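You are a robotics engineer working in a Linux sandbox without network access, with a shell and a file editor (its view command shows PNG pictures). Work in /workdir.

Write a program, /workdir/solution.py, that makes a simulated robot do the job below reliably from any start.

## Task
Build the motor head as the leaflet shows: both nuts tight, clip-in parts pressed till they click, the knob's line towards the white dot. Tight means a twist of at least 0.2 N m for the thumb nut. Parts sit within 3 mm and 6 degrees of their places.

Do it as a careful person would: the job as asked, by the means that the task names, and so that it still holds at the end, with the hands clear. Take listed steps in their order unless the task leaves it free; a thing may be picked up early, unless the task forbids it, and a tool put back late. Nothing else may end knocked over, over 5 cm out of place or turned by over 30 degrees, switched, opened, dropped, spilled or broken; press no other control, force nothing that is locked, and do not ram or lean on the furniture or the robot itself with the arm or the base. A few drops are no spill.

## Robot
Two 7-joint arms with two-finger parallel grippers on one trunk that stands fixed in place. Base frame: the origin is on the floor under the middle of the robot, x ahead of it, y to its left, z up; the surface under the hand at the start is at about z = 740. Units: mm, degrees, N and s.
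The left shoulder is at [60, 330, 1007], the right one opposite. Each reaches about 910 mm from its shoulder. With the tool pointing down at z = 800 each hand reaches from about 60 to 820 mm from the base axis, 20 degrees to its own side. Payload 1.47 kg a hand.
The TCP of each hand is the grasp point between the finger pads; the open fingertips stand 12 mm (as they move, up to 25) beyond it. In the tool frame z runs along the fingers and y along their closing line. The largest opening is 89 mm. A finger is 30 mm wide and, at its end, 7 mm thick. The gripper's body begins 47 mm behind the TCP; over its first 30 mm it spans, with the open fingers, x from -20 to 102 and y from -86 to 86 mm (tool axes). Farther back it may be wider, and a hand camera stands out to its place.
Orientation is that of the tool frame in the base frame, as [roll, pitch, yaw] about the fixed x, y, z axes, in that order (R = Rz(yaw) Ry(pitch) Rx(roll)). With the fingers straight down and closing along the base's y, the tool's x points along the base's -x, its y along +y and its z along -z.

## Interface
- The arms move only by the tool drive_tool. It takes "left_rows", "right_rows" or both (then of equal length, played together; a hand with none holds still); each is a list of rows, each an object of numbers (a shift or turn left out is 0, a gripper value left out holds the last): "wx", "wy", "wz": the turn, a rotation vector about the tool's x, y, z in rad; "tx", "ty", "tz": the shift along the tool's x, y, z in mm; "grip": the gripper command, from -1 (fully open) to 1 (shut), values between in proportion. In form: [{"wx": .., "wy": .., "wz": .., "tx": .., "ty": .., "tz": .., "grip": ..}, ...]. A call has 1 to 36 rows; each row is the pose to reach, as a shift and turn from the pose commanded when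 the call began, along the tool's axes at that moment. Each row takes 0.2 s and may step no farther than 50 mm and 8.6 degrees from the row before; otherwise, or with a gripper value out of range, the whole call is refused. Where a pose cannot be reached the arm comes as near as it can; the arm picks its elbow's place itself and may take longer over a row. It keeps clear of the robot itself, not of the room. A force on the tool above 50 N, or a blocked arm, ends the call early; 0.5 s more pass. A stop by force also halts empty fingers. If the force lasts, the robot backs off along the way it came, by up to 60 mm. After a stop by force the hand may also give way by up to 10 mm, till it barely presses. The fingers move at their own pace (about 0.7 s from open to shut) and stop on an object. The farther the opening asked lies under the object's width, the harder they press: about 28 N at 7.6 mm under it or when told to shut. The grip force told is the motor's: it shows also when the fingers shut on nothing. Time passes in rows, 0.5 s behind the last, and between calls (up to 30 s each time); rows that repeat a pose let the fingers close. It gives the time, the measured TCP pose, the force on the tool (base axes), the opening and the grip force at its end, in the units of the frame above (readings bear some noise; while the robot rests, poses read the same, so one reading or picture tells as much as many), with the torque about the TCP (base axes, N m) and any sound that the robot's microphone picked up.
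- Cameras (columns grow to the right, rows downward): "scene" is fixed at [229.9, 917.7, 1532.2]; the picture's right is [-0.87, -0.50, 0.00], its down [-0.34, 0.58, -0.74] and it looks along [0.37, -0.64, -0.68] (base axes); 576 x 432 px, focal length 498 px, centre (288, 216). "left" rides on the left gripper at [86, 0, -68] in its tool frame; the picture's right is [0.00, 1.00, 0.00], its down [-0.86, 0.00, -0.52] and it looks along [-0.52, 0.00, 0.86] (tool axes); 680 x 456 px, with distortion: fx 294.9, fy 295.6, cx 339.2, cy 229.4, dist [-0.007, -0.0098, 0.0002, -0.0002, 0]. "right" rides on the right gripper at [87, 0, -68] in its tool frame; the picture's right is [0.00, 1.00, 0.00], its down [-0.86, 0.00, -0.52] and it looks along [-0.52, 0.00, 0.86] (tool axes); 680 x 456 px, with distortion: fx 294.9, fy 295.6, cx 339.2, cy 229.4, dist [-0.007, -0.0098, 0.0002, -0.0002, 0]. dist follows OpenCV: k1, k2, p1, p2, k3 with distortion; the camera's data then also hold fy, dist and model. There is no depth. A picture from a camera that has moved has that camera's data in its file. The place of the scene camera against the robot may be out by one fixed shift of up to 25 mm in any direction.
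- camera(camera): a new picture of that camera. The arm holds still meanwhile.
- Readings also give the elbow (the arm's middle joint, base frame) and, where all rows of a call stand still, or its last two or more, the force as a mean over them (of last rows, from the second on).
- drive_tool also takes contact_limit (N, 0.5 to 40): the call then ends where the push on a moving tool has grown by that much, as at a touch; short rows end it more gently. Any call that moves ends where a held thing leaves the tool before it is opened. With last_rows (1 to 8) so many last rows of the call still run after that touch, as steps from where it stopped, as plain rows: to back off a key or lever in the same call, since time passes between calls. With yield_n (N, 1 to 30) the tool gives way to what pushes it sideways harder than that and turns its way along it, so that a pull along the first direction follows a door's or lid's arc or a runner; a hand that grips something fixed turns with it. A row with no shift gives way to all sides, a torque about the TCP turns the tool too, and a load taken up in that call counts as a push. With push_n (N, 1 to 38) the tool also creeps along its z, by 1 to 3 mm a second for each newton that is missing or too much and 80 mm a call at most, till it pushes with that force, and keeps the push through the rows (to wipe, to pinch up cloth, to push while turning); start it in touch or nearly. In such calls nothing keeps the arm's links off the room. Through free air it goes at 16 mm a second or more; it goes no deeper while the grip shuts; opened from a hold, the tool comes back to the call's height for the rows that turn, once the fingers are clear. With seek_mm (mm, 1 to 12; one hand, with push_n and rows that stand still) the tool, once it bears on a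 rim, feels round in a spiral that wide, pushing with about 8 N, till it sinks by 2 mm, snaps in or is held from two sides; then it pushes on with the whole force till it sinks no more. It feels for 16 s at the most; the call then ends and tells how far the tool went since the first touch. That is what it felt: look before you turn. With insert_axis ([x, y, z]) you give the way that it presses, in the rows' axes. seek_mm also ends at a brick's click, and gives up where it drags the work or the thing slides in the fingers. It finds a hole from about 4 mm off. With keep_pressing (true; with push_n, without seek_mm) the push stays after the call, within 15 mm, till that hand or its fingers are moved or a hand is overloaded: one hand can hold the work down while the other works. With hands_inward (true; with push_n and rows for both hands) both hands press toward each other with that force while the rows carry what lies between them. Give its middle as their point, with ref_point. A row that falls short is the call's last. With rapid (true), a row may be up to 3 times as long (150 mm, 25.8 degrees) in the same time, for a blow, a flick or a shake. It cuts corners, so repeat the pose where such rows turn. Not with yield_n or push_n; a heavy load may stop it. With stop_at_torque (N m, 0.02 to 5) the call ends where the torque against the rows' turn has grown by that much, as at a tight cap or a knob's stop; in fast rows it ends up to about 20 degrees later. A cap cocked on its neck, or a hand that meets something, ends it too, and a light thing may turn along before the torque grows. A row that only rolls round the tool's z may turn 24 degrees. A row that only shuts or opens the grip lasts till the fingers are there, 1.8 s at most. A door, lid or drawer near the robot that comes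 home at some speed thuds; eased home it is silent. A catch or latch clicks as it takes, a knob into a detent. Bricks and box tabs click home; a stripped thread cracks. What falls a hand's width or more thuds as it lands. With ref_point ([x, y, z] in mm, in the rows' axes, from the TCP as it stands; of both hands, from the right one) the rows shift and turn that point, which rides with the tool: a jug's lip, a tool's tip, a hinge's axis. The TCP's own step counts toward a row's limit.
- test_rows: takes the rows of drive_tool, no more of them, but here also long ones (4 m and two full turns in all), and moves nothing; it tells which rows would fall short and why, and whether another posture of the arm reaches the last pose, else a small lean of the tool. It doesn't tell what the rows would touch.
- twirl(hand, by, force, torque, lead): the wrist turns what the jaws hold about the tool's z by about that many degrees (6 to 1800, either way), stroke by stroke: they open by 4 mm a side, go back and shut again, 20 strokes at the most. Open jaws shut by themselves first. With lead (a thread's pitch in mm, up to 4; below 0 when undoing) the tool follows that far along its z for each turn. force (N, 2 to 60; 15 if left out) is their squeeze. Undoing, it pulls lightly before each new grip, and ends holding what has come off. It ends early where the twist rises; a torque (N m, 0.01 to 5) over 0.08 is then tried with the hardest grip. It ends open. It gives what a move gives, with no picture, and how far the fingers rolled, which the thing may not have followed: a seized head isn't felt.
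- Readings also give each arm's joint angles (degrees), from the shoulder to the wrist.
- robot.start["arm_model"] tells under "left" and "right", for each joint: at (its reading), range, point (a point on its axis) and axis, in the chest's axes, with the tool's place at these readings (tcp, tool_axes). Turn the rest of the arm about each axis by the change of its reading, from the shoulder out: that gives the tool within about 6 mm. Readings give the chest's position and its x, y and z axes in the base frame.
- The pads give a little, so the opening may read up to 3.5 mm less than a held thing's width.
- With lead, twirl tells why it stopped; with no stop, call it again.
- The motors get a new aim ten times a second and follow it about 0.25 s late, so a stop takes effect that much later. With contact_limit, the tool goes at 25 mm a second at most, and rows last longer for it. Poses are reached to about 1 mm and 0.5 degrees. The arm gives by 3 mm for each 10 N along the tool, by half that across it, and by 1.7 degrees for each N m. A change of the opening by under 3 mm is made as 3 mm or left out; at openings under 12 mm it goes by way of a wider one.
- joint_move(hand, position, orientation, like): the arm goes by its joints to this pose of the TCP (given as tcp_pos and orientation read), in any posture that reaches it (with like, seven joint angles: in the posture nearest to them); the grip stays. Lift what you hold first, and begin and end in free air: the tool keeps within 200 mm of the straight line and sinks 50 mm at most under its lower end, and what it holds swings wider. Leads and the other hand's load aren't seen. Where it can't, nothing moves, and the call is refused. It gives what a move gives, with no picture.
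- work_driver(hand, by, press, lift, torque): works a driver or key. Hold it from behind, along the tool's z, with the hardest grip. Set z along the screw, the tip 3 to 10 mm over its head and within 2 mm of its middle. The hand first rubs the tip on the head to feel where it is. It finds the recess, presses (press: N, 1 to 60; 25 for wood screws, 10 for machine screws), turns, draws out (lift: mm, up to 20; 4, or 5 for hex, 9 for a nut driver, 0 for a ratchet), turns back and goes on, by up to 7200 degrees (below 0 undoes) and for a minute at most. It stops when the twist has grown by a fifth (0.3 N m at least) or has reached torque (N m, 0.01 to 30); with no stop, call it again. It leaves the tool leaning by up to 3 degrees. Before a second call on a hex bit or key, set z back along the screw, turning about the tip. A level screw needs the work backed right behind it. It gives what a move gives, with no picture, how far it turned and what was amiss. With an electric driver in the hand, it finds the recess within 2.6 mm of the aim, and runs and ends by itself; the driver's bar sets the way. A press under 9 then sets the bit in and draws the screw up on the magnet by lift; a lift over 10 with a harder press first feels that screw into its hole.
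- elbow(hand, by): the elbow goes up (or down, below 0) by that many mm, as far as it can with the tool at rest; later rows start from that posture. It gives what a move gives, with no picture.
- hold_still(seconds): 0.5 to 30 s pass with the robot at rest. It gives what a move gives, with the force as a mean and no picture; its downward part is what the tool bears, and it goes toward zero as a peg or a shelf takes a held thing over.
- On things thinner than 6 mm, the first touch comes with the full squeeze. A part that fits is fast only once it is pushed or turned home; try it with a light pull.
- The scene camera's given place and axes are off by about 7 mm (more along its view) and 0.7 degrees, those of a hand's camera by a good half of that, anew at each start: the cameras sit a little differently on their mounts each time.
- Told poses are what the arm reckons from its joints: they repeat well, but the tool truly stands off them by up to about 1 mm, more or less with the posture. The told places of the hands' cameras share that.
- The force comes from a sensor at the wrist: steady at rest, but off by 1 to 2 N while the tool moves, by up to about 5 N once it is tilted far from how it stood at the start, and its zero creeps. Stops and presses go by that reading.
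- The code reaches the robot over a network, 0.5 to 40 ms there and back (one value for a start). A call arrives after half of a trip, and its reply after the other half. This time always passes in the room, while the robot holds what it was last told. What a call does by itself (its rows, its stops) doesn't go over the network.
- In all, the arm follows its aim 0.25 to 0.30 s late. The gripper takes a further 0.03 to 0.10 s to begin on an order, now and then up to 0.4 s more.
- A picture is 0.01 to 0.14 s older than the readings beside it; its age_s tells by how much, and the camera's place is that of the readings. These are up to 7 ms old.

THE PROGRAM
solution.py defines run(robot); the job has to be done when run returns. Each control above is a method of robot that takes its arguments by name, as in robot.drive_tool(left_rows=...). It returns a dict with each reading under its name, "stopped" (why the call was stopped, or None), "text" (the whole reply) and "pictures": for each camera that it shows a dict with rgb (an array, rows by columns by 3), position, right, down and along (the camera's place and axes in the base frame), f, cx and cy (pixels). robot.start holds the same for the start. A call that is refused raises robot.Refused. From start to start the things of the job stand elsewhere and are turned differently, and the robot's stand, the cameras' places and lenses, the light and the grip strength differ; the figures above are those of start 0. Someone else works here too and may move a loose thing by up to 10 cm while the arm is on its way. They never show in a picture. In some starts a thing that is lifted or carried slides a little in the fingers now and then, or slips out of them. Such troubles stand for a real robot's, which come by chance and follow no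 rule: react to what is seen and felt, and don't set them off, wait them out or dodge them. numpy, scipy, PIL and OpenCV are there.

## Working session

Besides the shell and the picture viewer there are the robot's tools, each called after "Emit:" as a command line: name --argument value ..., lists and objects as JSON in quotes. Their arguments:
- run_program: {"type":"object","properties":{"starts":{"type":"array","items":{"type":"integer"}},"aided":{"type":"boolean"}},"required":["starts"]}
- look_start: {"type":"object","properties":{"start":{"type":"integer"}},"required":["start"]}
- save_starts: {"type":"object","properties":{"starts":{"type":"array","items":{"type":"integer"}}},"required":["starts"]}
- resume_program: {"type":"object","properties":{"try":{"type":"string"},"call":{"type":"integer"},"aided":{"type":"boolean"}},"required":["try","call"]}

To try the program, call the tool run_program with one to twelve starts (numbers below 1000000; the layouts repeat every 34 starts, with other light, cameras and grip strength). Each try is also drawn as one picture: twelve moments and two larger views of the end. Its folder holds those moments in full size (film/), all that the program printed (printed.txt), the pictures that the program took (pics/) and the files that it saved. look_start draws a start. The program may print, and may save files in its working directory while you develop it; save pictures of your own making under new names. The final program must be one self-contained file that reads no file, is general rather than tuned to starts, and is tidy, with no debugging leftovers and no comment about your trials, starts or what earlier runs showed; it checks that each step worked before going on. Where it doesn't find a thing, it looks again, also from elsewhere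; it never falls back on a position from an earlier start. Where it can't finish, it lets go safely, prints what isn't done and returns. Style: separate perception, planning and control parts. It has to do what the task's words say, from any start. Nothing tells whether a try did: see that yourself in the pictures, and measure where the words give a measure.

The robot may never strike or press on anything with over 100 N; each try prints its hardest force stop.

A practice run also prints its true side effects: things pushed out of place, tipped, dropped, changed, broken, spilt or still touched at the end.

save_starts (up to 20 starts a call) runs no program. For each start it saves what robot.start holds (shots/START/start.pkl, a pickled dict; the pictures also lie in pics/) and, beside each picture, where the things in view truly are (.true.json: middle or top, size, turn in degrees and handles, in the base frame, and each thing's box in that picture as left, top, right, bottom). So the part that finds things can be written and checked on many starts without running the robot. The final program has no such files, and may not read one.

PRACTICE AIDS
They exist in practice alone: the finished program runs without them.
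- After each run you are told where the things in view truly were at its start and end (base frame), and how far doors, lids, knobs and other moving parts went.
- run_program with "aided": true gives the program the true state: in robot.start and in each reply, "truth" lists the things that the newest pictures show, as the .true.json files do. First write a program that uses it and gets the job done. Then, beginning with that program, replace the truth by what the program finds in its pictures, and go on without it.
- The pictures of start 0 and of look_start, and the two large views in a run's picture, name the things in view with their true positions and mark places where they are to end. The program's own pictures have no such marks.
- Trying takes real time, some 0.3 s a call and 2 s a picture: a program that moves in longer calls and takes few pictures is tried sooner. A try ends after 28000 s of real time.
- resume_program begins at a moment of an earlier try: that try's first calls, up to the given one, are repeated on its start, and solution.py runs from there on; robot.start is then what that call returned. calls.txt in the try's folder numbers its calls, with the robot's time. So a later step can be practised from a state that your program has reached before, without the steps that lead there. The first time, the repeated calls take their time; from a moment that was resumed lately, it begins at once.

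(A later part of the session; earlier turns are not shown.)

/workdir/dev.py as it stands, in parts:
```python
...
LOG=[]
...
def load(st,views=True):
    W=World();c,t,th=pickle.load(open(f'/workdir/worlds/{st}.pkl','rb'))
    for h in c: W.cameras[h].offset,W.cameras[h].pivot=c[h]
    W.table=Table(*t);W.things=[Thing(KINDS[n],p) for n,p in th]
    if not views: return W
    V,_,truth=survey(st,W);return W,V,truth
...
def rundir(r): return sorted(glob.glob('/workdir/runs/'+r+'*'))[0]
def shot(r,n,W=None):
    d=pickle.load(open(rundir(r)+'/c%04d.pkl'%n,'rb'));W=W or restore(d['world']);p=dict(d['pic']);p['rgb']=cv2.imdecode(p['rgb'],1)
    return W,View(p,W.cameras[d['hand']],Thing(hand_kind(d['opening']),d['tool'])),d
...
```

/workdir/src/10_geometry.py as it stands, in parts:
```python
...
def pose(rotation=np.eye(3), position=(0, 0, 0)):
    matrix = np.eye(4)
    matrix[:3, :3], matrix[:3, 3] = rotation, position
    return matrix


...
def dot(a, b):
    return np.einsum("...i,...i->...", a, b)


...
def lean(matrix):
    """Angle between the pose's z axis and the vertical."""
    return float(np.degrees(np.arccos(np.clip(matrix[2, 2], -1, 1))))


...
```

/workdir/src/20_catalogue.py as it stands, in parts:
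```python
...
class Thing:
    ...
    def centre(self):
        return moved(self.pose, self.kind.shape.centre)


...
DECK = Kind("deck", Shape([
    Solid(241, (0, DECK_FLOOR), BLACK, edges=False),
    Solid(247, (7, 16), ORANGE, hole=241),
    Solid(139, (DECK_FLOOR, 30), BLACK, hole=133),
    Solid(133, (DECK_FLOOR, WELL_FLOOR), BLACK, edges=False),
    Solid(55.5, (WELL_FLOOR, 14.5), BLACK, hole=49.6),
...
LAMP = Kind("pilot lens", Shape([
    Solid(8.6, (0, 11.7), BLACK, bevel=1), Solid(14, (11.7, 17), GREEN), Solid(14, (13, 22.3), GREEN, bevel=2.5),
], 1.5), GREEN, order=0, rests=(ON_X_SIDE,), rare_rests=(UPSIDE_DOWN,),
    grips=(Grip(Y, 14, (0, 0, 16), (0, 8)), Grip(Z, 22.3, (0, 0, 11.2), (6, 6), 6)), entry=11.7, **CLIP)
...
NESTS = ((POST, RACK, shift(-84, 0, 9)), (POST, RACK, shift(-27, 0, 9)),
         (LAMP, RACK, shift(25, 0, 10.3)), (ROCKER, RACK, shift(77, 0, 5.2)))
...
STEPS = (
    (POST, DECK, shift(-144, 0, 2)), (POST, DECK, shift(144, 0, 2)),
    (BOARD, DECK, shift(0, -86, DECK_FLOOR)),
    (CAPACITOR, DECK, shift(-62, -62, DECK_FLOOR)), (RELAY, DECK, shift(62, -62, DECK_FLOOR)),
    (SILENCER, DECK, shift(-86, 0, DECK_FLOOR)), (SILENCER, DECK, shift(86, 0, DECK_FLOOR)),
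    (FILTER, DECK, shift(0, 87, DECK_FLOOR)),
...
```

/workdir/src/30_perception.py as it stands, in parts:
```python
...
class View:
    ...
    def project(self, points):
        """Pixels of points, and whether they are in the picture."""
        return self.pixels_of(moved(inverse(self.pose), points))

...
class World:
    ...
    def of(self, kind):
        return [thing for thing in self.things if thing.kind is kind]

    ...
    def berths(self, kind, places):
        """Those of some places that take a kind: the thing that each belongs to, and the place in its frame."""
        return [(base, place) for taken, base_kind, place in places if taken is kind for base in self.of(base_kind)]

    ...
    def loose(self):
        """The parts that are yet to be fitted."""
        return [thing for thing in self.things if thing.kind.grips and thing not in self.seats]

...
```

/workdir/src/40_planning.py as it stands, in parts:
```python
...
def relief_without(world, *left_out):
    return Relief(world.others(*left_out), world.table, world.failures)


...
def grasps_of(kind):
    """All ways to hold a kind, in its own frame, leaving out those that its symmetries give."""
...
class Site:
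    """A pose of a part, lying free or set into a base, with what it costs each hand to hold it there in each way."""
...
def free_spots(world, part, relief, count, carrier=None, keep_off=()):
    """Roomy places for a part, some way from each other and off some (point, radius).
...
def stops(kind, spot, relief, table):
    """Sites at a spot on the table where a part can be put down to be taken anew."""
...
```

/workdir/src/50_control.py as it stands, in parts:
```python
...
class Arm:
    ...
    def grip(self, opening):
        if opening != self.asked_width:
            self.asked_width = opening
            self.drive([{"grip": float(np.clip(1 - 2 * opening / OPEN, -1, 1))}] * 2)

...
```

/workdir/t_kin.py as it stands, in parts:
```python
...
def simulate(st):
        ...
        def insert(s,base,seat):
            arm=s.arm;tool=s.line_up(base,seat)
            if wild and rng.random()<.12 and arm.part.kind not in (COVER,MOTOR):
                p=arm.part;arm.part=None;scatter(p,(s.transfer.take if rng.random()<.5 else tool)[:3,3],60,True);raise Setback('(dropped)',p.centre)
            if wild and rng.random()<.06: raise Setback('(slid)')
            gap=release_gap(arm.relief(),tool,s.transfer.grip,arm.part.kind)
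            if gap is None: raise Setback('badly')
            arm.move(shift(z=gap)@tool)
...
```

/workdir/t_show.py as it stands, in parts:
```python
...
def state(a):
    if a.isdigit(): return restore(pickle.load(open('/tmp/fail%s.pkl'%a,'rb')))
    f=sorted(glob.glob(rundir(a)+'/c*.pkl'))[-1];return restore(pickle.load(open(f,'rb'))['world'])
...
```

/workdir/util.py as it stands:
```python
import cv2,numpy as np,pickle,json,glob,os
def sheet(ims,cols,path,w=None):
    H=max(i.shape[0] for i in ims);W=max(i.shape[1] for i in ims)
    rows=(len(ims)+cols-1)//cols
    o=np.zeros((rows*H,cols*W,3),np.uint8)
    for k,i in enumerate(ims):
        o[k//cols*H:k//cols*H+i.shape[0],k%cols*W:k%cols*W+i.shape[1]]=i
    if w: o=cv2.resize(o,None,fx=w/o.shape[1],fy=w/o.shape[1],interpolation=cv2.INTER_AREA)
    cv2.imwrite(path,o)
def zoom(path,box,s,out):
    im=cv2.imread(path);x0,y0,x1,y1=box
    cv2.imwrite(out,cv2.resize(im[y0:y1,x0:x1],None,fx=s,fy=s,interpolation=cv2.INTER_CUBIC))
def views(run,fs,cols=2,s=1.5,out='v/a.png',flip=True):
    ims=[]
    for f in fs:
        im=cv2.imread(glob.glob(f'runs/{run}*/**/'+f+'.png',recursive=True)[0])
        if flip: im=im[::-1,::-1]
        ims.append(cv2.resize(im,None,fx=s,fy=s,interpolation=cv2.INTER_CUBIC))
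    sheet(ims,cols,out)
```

```bash
cd /workdir && ps aux | grep t_kin | head; cat /tmp/k/a.txt; sed -n 60,90p t_kin.py; ./py sm.py 032 | cut -c1-250 | grep -E "==|<|DRAG"
```

```text
agent     4990  0.0  0.0   4320  2676 ?        S    09:40   0:00 grep t_kin
68 ok 72s moves 23 swings 104 {} 
                for a in s.arms.values(): del a.feel
    Fake.tighten=lambda s,t:setattr(s,'part',None)
    W.gone=lambda v:[];W.review=lambda v:0;W.showing=lambda *a:[]
    LOG.clear();dev.print=lambda *a:0
    left=J().build();stepn=0
    for l in LOG:
        if l[0]=='step': stepn=l[1]
        if l[0]=='SETBACK' and (str(l[1])[0]!='(' or left and stepn==20-len(left)): notes.append('%d:%s'%(stepn,str(l[1]).replace('the ','')))
    notes=['%s x%d'%kv for kv in collections.Counter(notes).items()]
    print(st,'LEFT %d'%len(left) if left else 'ok','%.0fs'%(time.time()-t0),'moves',count.pop('moves'),'swings',count.pop('swing'),{k:v for k,v in count.items() if v>5},'; '.join(notes),flush=True)
    if left: pickle.dump(dict(cams={},table=(W.table.low,W.table.high),things=[(t.kind.name,t.pose,W.seats.get(t)) for t in W.things]),open('/tmp/fail%d.pkl'%st,'wb'))
if __name__=='__main__':
    for st in sys.argv[1:]: simulate(int(st))
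== 032_start40
4 relay Tl0>0 Tl60>30* 0.0 low0.0 <relay is upside down> Tr0>0 Tr60>30* 7.4 sh5.4 low5.3 f5.7 (snap) f0.5 TRUE [ 62.1 -61.9 8. ] yaw 0.0 tilt 1.0 
10 mount Tr30>30* 10.9 11.4 10.4 <mount slipped out of the fingers> TRUE [ 0. -1. 116.5] yaw -150.0 tilt 0.0  f0.9 lies0.4/1.3 TRUE [ 0. -1. 116.5] yaw -150.0 tilt 0.0 
== 032_start41
== 032_start43
1 post Tl55>55 (thud) <post slipped out of the fingers> Tl35>45* 10.2 11.4 1.1 low0.8 f1.0 (snap) f0.1 TRUE [143.3 0. 2.5] yaw -5.0 tilt 0.0 
14 lens Tr30>0 Tr0>0 <its way to the pilot lens> Tl0>0 Tr0>90* 8.4 8.9 8.9 2.6 low2.6 f1.7 (snap) f0.5 TRUE [ -0.5 -78.2 128.8] yaw -47.0 tilt 0.0 
== 032_start46
3 capacitor Tl60>30* 0.3 low0.3 <capacitor is upside down> Tl15>75* 9.4 low4.9 f5.9 (snap) f0.5 TRUE [-62. -62. 8.] yaw -150.0 tilt 1.0 
4 relay Tl30>60 <relay isn't where it was> Tl0>0 Tl60>30* 8.2 sh4.5 low4.3 f4.3 (snap) f1.8 TRUE [ 62. -62. 8.] yaw 0.0 tilt 1.0 
== 032_start48
3 capacitor Tl60>30* 0.4 low0.4 <capacitor is upside down> Tl30>60* 8.8 low5.8 f6.8 (snap) f0.8 TRUE [-62.9 -62.2 8. ] yaw -151.0 tilt 1.0 
5 silencer Tl15>15* (thud) <silencer slipped out of the fingers> Tr30>60 Tl15>15* 0.1 low0.1 f-0.2 TRUE [-86.1 1. 8. ] yaw -180.0 tilt 180.0 
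10 mount Tl30>30* 11.9 12.0 10.9 10.5 10.5 11.2 10.0 10.4 9.7 9.9 10.0 10.0 7.6 low7.1 f13.7 <motor mount isn't seated> Tl4>4 Tl0>0* 11.7 0.1 low0.1 f0.9 lies0.9/0.0 TRUE [ 0. -1. 116.5] yaw 93.0 tilt 0.0 
== 032_start49
3 capacitor Tr30>60* 6.8 low6.8 f0.1 f-0.0 f-0.0 <capacitor is upside down> Tl30>60 Tl15>75* 8.5 low4.5 f5.4 (snap) f0.2 TRUE [-62.2 -61.9 8. ] yaw 106.0 tilt 0.0 
4 relay Tr60>30* 0.4 low0.4 <relay is upside down> Tl0>0 Tl60>30* 8.6 (snap) sh0.6 low0.6 f0.2 TRUE [ 62.9 -61.2 8. ] yaw 0.0 tilt 0.0 
```

```bash
cd /workdir && kill -INT 4679; sleep 3; tail -30 /tmp/k/a.txt; ps aux | grep t_kin | head -3
```

```text
68 ok 72s moves 23 swings 104 {} 
agent     5014  0.0  0.0   4320  2684 ?        S    09:41   0:00 grep t_kin
```

```bash
cd /workdir && kill 4679; cat dev.py | head -50; cat > /tmp/k69.py <<'E'
import faulthandler,sys
faulthandler.dump_traceback_later(150,exit=True)
sys.path.insert(0,'/workdir')
from t_kin import *
import dev,threading
def show():
    import time
    time.sleep(145)
    for l in LOG[-30:]: print(l[0],[str(x)[:80] for x in l[1:3]],flush=True)
threading.Thread(target=show,daemon=True).start()
simulate(69)
E
./py /tmp/k69.py 2>&1 | cut -c1-200 | tail -60
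```

```text
"""dev: loads src modules + helpers"""
import os;os.environ['OMP_NUM_THREADS']='1';os.environ['OPENBLAS_NUM_THREADS']='1'
import glob,pickle,time,sys
LOG=[]
def trace(*a): LOG.append(a)
for _f in sorted(glob.glob('/workdir/src/*.py')): exec(compile(open(_f).read(),_f,'exec'))
from util import sheet
cv2.setNumThreads(1)
np.set_printoptions(precision=2,suppress=True,linewidth=170)
NAMES={'head deck':DECK,'motor gasket':GASKET,'built motor':MOTOR,'motor mount':MOUNT,'exhaust filter':FILTER,'head cover':COVER,'air filter pad':PAD,'silencer block':SILENCER,'cord post':POST,'speed board':BOARD,'round capacitor':CAPACITOR,'square relay':RELAY,'thumb nut':NUT,'red rocker':ROCKER,'pilot lens':LAMP,'speed knob':KNOB}
def survey(start,W=None):
    mounts=(W or World()).cameras;V=[]
    for f in sorted(glob.glob(f'/workdir/runs/01[234]_start{start}/s??.pkl')):
        p=pickle.load(open(f,'rb'));V.append(View(p,mounts[p['hand']],Thing(hand_kind(round(p['width'])),pose(p['tool'][1],p['tool'][0]))))
    return V,mounts,p['truth']
def overlay(v,things,s=1.5,hand=False):
    im=cv2.resize(v.image.astype(np.uint8)[...,::-1],None,fx=s,fy=s,interpolation=cv2.INTER_CUBIC)
    for t in list(things)+([v.hand] if hand else []):
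        f=find_edges(v,t,1)
        if f is None: continue
        for p in (v.project(f[0])[0]+.5)*s-.5: cv2.circle(im,(int(p[0]*8),int(p[1]*8)),5,(255,255,0),-1,cv2.LINE_AA,3)
    return im
def crop(v,t,size=300,things=None):
    uv=v.project(moved(t.pose,t.kind.shape.hull))[0];lo,hi=uv.min(0),uv.max(0);c=(lo+hi)/2;h=min((hi-lo).max()*.62+4,340)
    M=np.array([[2*h/size,0,c[0]-h],[0,2*h/size,c[1]-h]],'f');im=cv2.warpAffine(v.image.astype(np.uint8),M,(size,size),flags=cv2.INTER_CUBIC|cv2.WARP_INVERSE_MAP)[...,::-1].copy()
    for tt in things or [t]:
        f=find_edges(v,tt,1)
        if f is not None:
            for p in (v.project(f[0])[0]-c+h)*size/2/h: cv2.circle(im,(int(p[0]*8),int(p[1]*8)),6,(255,255,0),-1,cv2.LINE_AA,3)
    return im
KINDS={k.name:k for k in list(globals().values()) if isinstance(k,Kind)}
def load(st,views=True):
    W=World();c,t,th=pickle.load(open(f'/workdir/worlds/{st}.pkl','rb'))
    for h in c: W.cameras[h].offset,W.cameras[h].pivot=c[h]
    W.table=Table(*t);W.things=[Thing(KINDS[n],p) for n,p in th]
    if not views: return W
    V,_,truth=survey(st,W);return W,V,truth
def best_views(V,p,n=3,thing=None):
    c=[v for v in V if v.project(np.array(p,float))[1] and v.owner[v.cell(v.project(np.array(p,float))[0])]!=id(v.hand)]
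    return sorted(c,key=lambda v:np.linalg.norm(v.eye-p))[:n]
def restore(d):
    W=World()
    for h,c in d['cams'].items(): W.cameras[h].offset,W.cameras[h].pivot,W.cameras[h].table_tone=c
    if d['table']: W.table=Table(*d['table'])
    for n,p,s in d['things']:
        W.things.append(Thing(KINDS[n],p))
        if s is not None: W.seats[W.things[-1]]=s
    return W
def rundir(r): return sorted(glob.glob('/workdir/runs/'+r+'*'))[0]
def shot(r,n,W=None):
after ["Thing(kind=Kind(name='silencer', shape=<dev.Shape object at 0x7ff4903c6f50>, col", '<t_kin.simulate.<locals>.J object at 0x7ff48ff01550>']
step ['7', '<t_kin.simulate.<locals>.J object at 0x7ff48ff01550>']
transfer ["Transfer(part=Thing(kind=Kind(name='exhaust filter', shape=<dev.Shape object at "]
felt ['exhaust filter', '-2.2737367544323206e-13']
after ["Thing(kind=Kind(name='exhaust filter', shape=<dev.Shape object at 0x7ff49037b3e0", '<t_kin.simulate.<locals>.J object at 0x7ff48ff01550>']
step ['8', '<t_kin.simulate.<locals>.J object at 0x7ff48ff01550>']
transfer ["Transfer(part=Thing(kind=Kind(name='gasket', shape=<dev.Shape object at 0x7ff490"]
after ["Thing(kind=Kind(name='gasket', shape=<dev.Shape object at 0x7ff49037b5c0>, colou", '<t_kin.simulate.<locals>.J object at 0x7ff48ff01550>']
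step ['9', '<t_kin.simulate.<locals>.J object at 0x7ff48ff01550>']
plan ['motor', '26.14597311294037']
transfer ["Transfer(part=Thing(kind=Kind(name='motor', shape=<dev.Shape object at 0x7ff4900"]
felt ['motor', '0.0']
after ["Thing(kind=Kind(name='motor', shape=<dev.Shape object at 0x7ff490000830>, colour", '<t_kin.simulate.<locals>.J object at 0x7ff48ff01550>']
step ['10', '<t_kin.simulate.<locals>.J object at 0x7ff48ff01550>']
transfer ["Transfer(part=Thing(kind=Kind(name='motor mount', shape=<dev.Shape object at 0x7"]
felt ['motor mount', '2.2737367544323206e-13']
after ["Thing(kind=Kind(name='motor mount', shape=<dev.Shape object at 0x7ff4900003d0>, ", '<t_kin.simulate.<locals>.J object at 0x7ff48ff01550>']
step ['11', '<t_kin.simulate.<locals>.J object at 0x7ff48ff01550>']
transfer ["Transfer(part=Thing(kind=Kind(name='cover', shape=<dev.Shape object at 0x7ff4903"]
after ["Thing(kind=Kind(name='cover', shape=<dev.Shape object at 0x7ff49035b110>, colour", '<t_kin.simulate.<locals>.J object at 0x7ff48ff01550>']
step ['12', '<t_kin.simulate.<locals>.J object at 0x7ff48ff01550>']
transfer ["Transfer(part=Thing(kind=Kind(name='thumb nut', shape=<dev.Shape object at 0x7ff"]
felt ['thumb nut', '-1.1368683772161603e-13']
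after ["Thing(kind=Kind(name='thumb nut', shape=<dev.Shape object at 0x7ff4903b4d50>, co", '<t_kin.simulate.<locals>.J object at 0x7ff48ff01550>']
step ['13', '<t_kin.simulate.<locals>.J object at 0x7ff48ff01550>']
transfer ["Transfer(part=Thing(kind=Kind(name='thumb nut', shape=<dev.Shape object at 0x7ff"]
felt ['thumb nut', '-1.1368683772161603e-13']
after ["Thing(kind=Kind(name='thumb nut', shape=<dev.Shape object at 0x7ff4903b4d50>, co", '<t_kin.simulate.<locals>.J object at 0x7ff48ff01550>']
step ['14', '<t_kin.simulate.<locals>.J object at 0x7ff48ff01550>']
plan ['pilot lens', 'inf']
Timeout (0:02:30)!
Thread 0x00007ff4a56d2780 (most recent call first):
  File "/workdir/src/40_planning.py", line 154 in lift
  File "/workdir/src/40_planning.py", line 184 in hand_lift
  File "/workdir/src/40_planning.py", line 295 in _stance
  File "/workdir/src/40_planning.py", line 270 in __init__
  File "/workdir/src/40_planning.py", line 431 in stops
  File "/workdir/src/40_planning.py", line 446 in plan_transfer
  File "/workdir/src/40_planning.py", line 496 in blockers
  File "/workdir/src/40_planning.py", line 556 in <genexpr>
  File "/workdir/src/40_planning.py", line 558 in next_move
  File "/workdir/src/60_job.py", line 358 in bring
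  File "/workdir/src/60_job.py", line 371 in fit
  File "/workdir/src/60_job.py", line 410 in persist
  File "/workdir/src/60_job.py", line 435 in build
  File "/workdir/t_kin.py", line 64 in simulate
  File "/tmp/k69.py", line 11 in <module>
```

```bash
cd /workdir && cat t_show.py && cat > /tmp/k69.py <<'E'
import sys
sys.path.insert(0,'/workdir')
from t_kin import *
import dev
st=int(sys.argv[1])
orig=dev.blockers
def bl(W,part,base,seat):
    pickle.dump(dict(cams={},table=(W.table.low,W.table.high),things=[(t.kind.name,t.pose,W.seats.get(t)) for t in W.things]),open('/tmp/fail%d.pkl'%st,'wb'))
    print('blockers',part.kind.name,part.centre,flush=True)
    if part.kind is LAMP: sys.exit()
    return orig(W,part,base,seat)
dev.blockers=bl
simulate(st)
E
./py /tmp/k69.py 69; ./py t_show.py 69
```

```text
from dev import *
def state(a):
    if a.isdigit(): return restore(pickle.load(open('/tmp/fail%s.pkl'%a,'rb')))
    f=sorted(glob.glob(rundir(a)+'/c*.pkl'))[-1];return restore(pickle.load(open(f,'rb'))['world'])
if __name__=='__main__':
  ims=[]
  for a in sys.argv[1:]:
    W=state(a);kind=STEPS[len(W.seats)][0]
    for p in [t for t in W.loose() if t.kind is kind]:
        h=relief_without(W,p).heights;g=Relief([p],W.table).heights
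        im=cv2.cvtColor(np.clip(60+np.sign(h-740)*np.sqrt(np.abs(h-740))*16,0,255).astype(np.uint8),cv2.COLOR_GRAY2BGR);im[g>741]=(0,0,255);im[g>741,1]=np.clip((g[g>741]-740)*7,0,255)
        c=(p.centre[:2]-Relief.CORNER).astype(int);im=cv2.resize(im[c[0]-80:c[0]+80,c[1]-80:c[1]+80][::-1,::-1],None,fx=2,fy=2)
        cv2.putText(im,'%s %s'%(a,kind.name),(3,14),0,.5,(0,255,255));ims.append(im)
        print(a,kind.name,p.centre,'lean %.0f'%lean(p.pose),'grasps',[(g.hand,g.grip.width,round(180-lean(g.take))) for g in plan_grasps(W,p)])
  ims+=[ims[0]*0]*(-len(ims)%4)
  cv2.imwrite('v/a.png',np.vstack([np.hstack(ims[k:k+4]) for k in range(0,len(ims),4)]))
blockers pilot lens [ 527.47 -135.2   747.  ]
69 pilot lens [ 527.47 -135.2   747.  ] lean 90 grasps [('right', 22.3, 0), ('left', 22.3, 0), ('left', 25, 0), ('right', 25, 0)]
```

View /workdir/v/a.png

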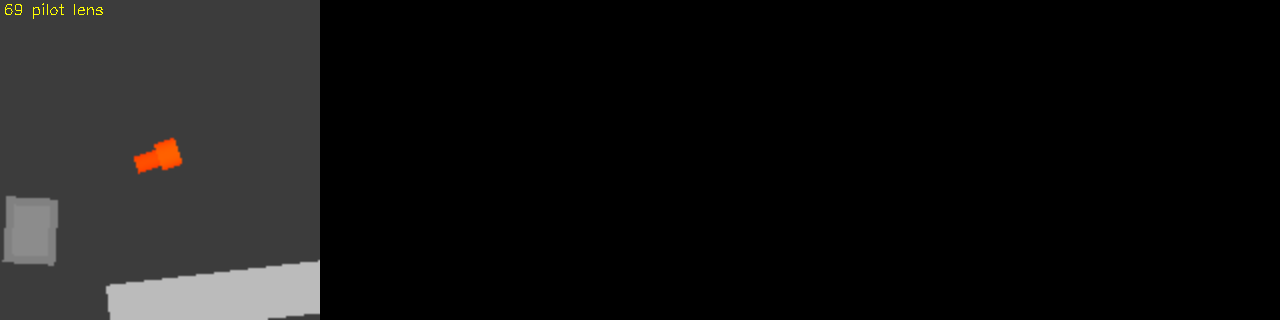

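```bash
cd /workdir && cat > t_fam.py <<'E'
from t_show import *
def fam(site):
    fs=grasps_of(site.kind);ends=np.cumsum([0]+[len(f.costs) for f in fs]);o=[]
    for k,f in enumerate(fs):
        c=(site.costs[:,ends[k]:ends[k+1]]+f.costs)
        if np.isfinite(c).any():
            up=X if f.grip.axis is Z else Z
            pitch=np.degrees(np.arctan2(dot(f.rotation[:,0],up),-dot(f.rotation[:,2],up)))
            o.append('w%d p%d:%s n%s'%(f.grip.width,round(pitch),c.min(1).round(0),np.isfinite(c).sum(1)))
    return '  '.join(o)
if __name__=='__main__':
  W=state(sys.argv[1]);kind,bk,seat=STEPS[len(W.seats)];b=W.of(bk)[0]
  p=[t for t in W.loose() if t.kind is kind][0];R=relief_without(W,p)
  print('deck',W.of(DECK)[0].centre,'table',W.table.low,[(t.kind.name,t.centre.round()) for t in W.things if t not in W.seats])
  print('start',fam(Site(kind,p.pose,R)));print('goal',(b.pose@seat)[:3,3],fam(Site(kind,b.pose@seat,R,b)))
  for rack,nest in W.berths(kind,NESTS): print('nest',(rack.pose@nest)[:3,3],fam(Site(kind,rack.pose@nest,R,rack)))
  for spot in free_spots(W,p,R,2):
    for s in list(stops(kind,spot,R,W.table))[::3]: print('stop',spot,round(lean(s.pose)),fam(s))
E
./py t_fam.py 69
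```

```text
deck [631.13 105.68 818.  ] table [ 425. -596.] [('leaflet', array([946., 185., 871.])), ("leaflet's foot", array([961., 185., 743.])), ('deck', array([631., 106., 818.])), ('rack', array([480.,  80., 751.])), ('handle', array([ 460., -190.,  772.])), ('vent cap', array([485., 458., 748.])), ('air filter pad', array([509., 305., 748.])), ('knob', array([518., 535., 749.])), ('rocker', array([491., -72., 752.])), ('pilot lens', array([ 527., -135.,  747.]))]
start w14 p-45:[inf 12.] n[0 2]  w14 p-30:[inf 11.] n[0 1]  w22 p0:[6. 6.] n[63 63]  w22 p0:[ 6. 11.] n[63 63]
goal [708.95 110.98 868.3 ] w14 p-30:[7. 9.] n[23 23]  w14 p-15:[ 4. inf] n[39  0]  w14 p0:[ 9. inf] n[42  0]  w14 p15:[ 4. inf] n[39  0]  w14 p30:[6. 7.] n[23 23]  w14 p45:[8. 8.] n[20 20]  w14 p60:[11. 11.] n[17 17]  w14 p75:[20. 19.] n[15 23]
nest [479.69  55.3  750.3 ] w14 p-30:[7. 7.] n[23 23]  w14 p-15:[7. 7.] n[39 39]  w14 p30:[9. 9.] n[23 23]  w14 p45:[8. 8.] n[20 20]  w14 p60:[11. 12.] n[17 17]  w14 p75:[18. 18.] n[27 27]
stop [595. 335. 740.] 90 w14 p-120:[11. inf] n[2 0]  w14 p-105:[10. inf] n[4 0]  w14 p-90:[11. inf] n[18  0]  w14 p-75:[15. inf] n[4 0]  w14 p-60:[19. inf] n[2 0]  w14 p60:[ 8. inf] n[2 0]  w14 p75:[ 6. inf] n[4 0]  w14 p90:[ 5. inf] n[18  0]  w14 p105:[ 6. inf] n[4 0]  w14 p120:[11. inf] n[2 0]  w14 p135:[13. inf] n[2 0]  w22 p0:[ 8. inf] n[63  0]  w22 p0:[11. inf] n[47  0]
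stop [595. 335. 740.] 90 w14 p-90:[ 5. inf] n[9 0]  w14 p-75:[ 7. inf] n[4 0]  w14 p-60:[ 9. inf] n[2 0]  w14 p-45:[11. inf] n[2 0]  w14 p-30:[13. inf] n[1 0]  w14 p60:[ 9. inf] n[2 0]  w14 p75:[ 7. inf] n[4 0]  w14 p90:[ 5. inf] n[18  0]  w14 p105:[ 7. inf] n[4 0]  w22 p0:[14. inf] n[63  0]  w22 p0:[ 8. inf] n[63  0]
stop [595. 335. 740.] 90 w14 p-120:[ 8. inf] n[2 0]  w14 p-105:[ 6. inf] n[4 0]  w14 p-90:[ 5. inf] n[18  0]  w14 p-75:[ 7. inf] n[4 0]  w14 p-60:[11. inf] n[2 0]  w14 p-45:[13. inf] n[2 0]  w14 p-30:[18. inf] n[1 0]  w14 p60:[11. inf] n[2 0]  w14 p75:[10. inf] n[4 0]  w14 p90:[11. inf] n[18  0]  w14 p105:[14. inf] n[4 0]  w14 p120:[18. inf] n[2 0]  w22 p0:[11. inf] n[47  0]  w22 p0:[ 8. inf] n[63  0]
stop [595. 335. 740.] 90 w14 p-120:[ 9. inf] n[2 0]  w14 p-105:[ 7. inf] n[4 0]  w14 p-90:[ 5. inf] n[18  0]  w14 p-75:[ 7. inf] n[4 0]  w14 p90:[10. inf] n[3 0]  w14 p105:[ 7. inf] n[4 0]  w14 p120:[ 9. inf] n[2 0]  w14 p135:[11. inf] n[2 0]  w14 p150:[13. inf] n[1 0]  w22 p0:[ 8. inf] n[63  0]  w22 p0:[14. inf] n[63  0]
stop [535. -30. 740.] 90 w14 p-120:[12. 12.] n[2 2]  w14 p135:[15. 15.] n[1 1]  w22 p0:[13. 13.] n[21 21]
stop [535. -30. 740.] 90 w14 p-120:[9. 9.] n[2 2]  w14 p-105:[10. 10.] n[2 2]  w14 p135:[inf 14.] n[0 1]  w22 p0:[17. 17.] n[10 10]  w22 p0:[20. 20.] n[1 1]
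stop [535. -30. 740.] 90 w14 p-60:[12. 13.] n[2 2]  w14 p60:[12. 13.] n[2 2]  w22 p0:[11. 11.] n[21 21]
stop [535. -30. 740.] 90 w14 p60:[13. 12.] n[2 2]  w14 p75:[7. 7.] n[4 4]  w22 p0:[20. 20.] n[1 1]  w22 p0:[17. 17.] n[12 12]
```

```bash
cd /workdir; ls runs/032_start48/film | head -30; ls shots | head -50; sed -n 50,80p dev.py
```

```text
--- ctx 8: knob line fitted by its own direction (+-1 deg) and corrected in hand; World.reconsider() after setbacks; mount: squeeze .5, touch 1.6 (exp 027: drops on within 0.6mm, cocks >=2mm off in tool x).
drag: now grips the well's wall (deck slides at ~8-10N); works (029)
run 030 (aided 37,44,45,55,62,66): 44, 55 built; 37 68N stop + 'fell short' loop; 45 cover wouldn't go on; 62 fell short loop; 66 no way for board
00_0s.png
01_362s.png
02_811s.png
03_1289s.png
04_1511s.png
05_1738s.png
06_2081s.png
07_2234s.png
08_2303s.png
09_2387s.png
10_2478s.png
11_2516s.png
0
1
10
11
12
13
14
15
16
17
18
19
2
20
21
22
23
24
25
26
27
28
29
3
30
31
32
33
4
5
6
7
8
9
def shot(r,n,W=None):
    d=pickle.load(open(rundir(r)+'/c%04d.pkl'%n,'rb'));W=W or restore(d['world']);p=dict(d['pic']);p['rgb']=cv2.imdecode(p['rgb'],1)
    return W,View(p,W.cameras[d['hand']],Thing(hand_kind(d['opening']),d['tool'])),d
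def step(r,n): return restore(pickle.load(open(rundir(r)+'/step%02d.pkl'%n,'rb')))
def first_views(r,W):
    return [shot(r,int(f[-8:-4]),W)[1] for f in sorted(glob.glob(rundir(r)+'/c0*.pkl'))[:13]]
```

```bash
cd /workdir && ./py - <<'E'
from dev import *
# orthographic mosaic at z=740 of the area near the robot, from hand-camera pictures of a run
import glob
fs=sorted(glob.glob(rundir('032_start43')+'/c*.pkl'))
best=[]
for f in fs:
    d=pickle.load(open(f,'rb'));p=d['pic']
    a=np.array(p['along']);best.append((a[0]+0.002*(p['position'][0]-400),int(f[-8:-4])))
ims=[]
for _,n in sorted(best)[:12:2]:
    W,v,d=shot('032_start43',n);im=v.image.astype(np.uint8)[...,::-1].copy()
    for x in (100,200):
        pts=np.array([(x,y,740.) for y in range(-600,601,50)]);uv,ok=v.project(pts)
        for q,o,pp in zip(uv,ok,pts):
            if o: cv2.circle(im,tuple(q.astype(int)),2,(0,0,255),-1); (pp[1]%200==0) and cv2.putText(im,str(int(pp[1])),tuple(q.astype(int)),0,.4,(0,255,255))
    ims.append(im)
cv2.imwrite('v/a.png',np.vstack([np.hstack(ims[k:k+2]) for k in (0,2,4)]))
E
```

```text
(no output)
```

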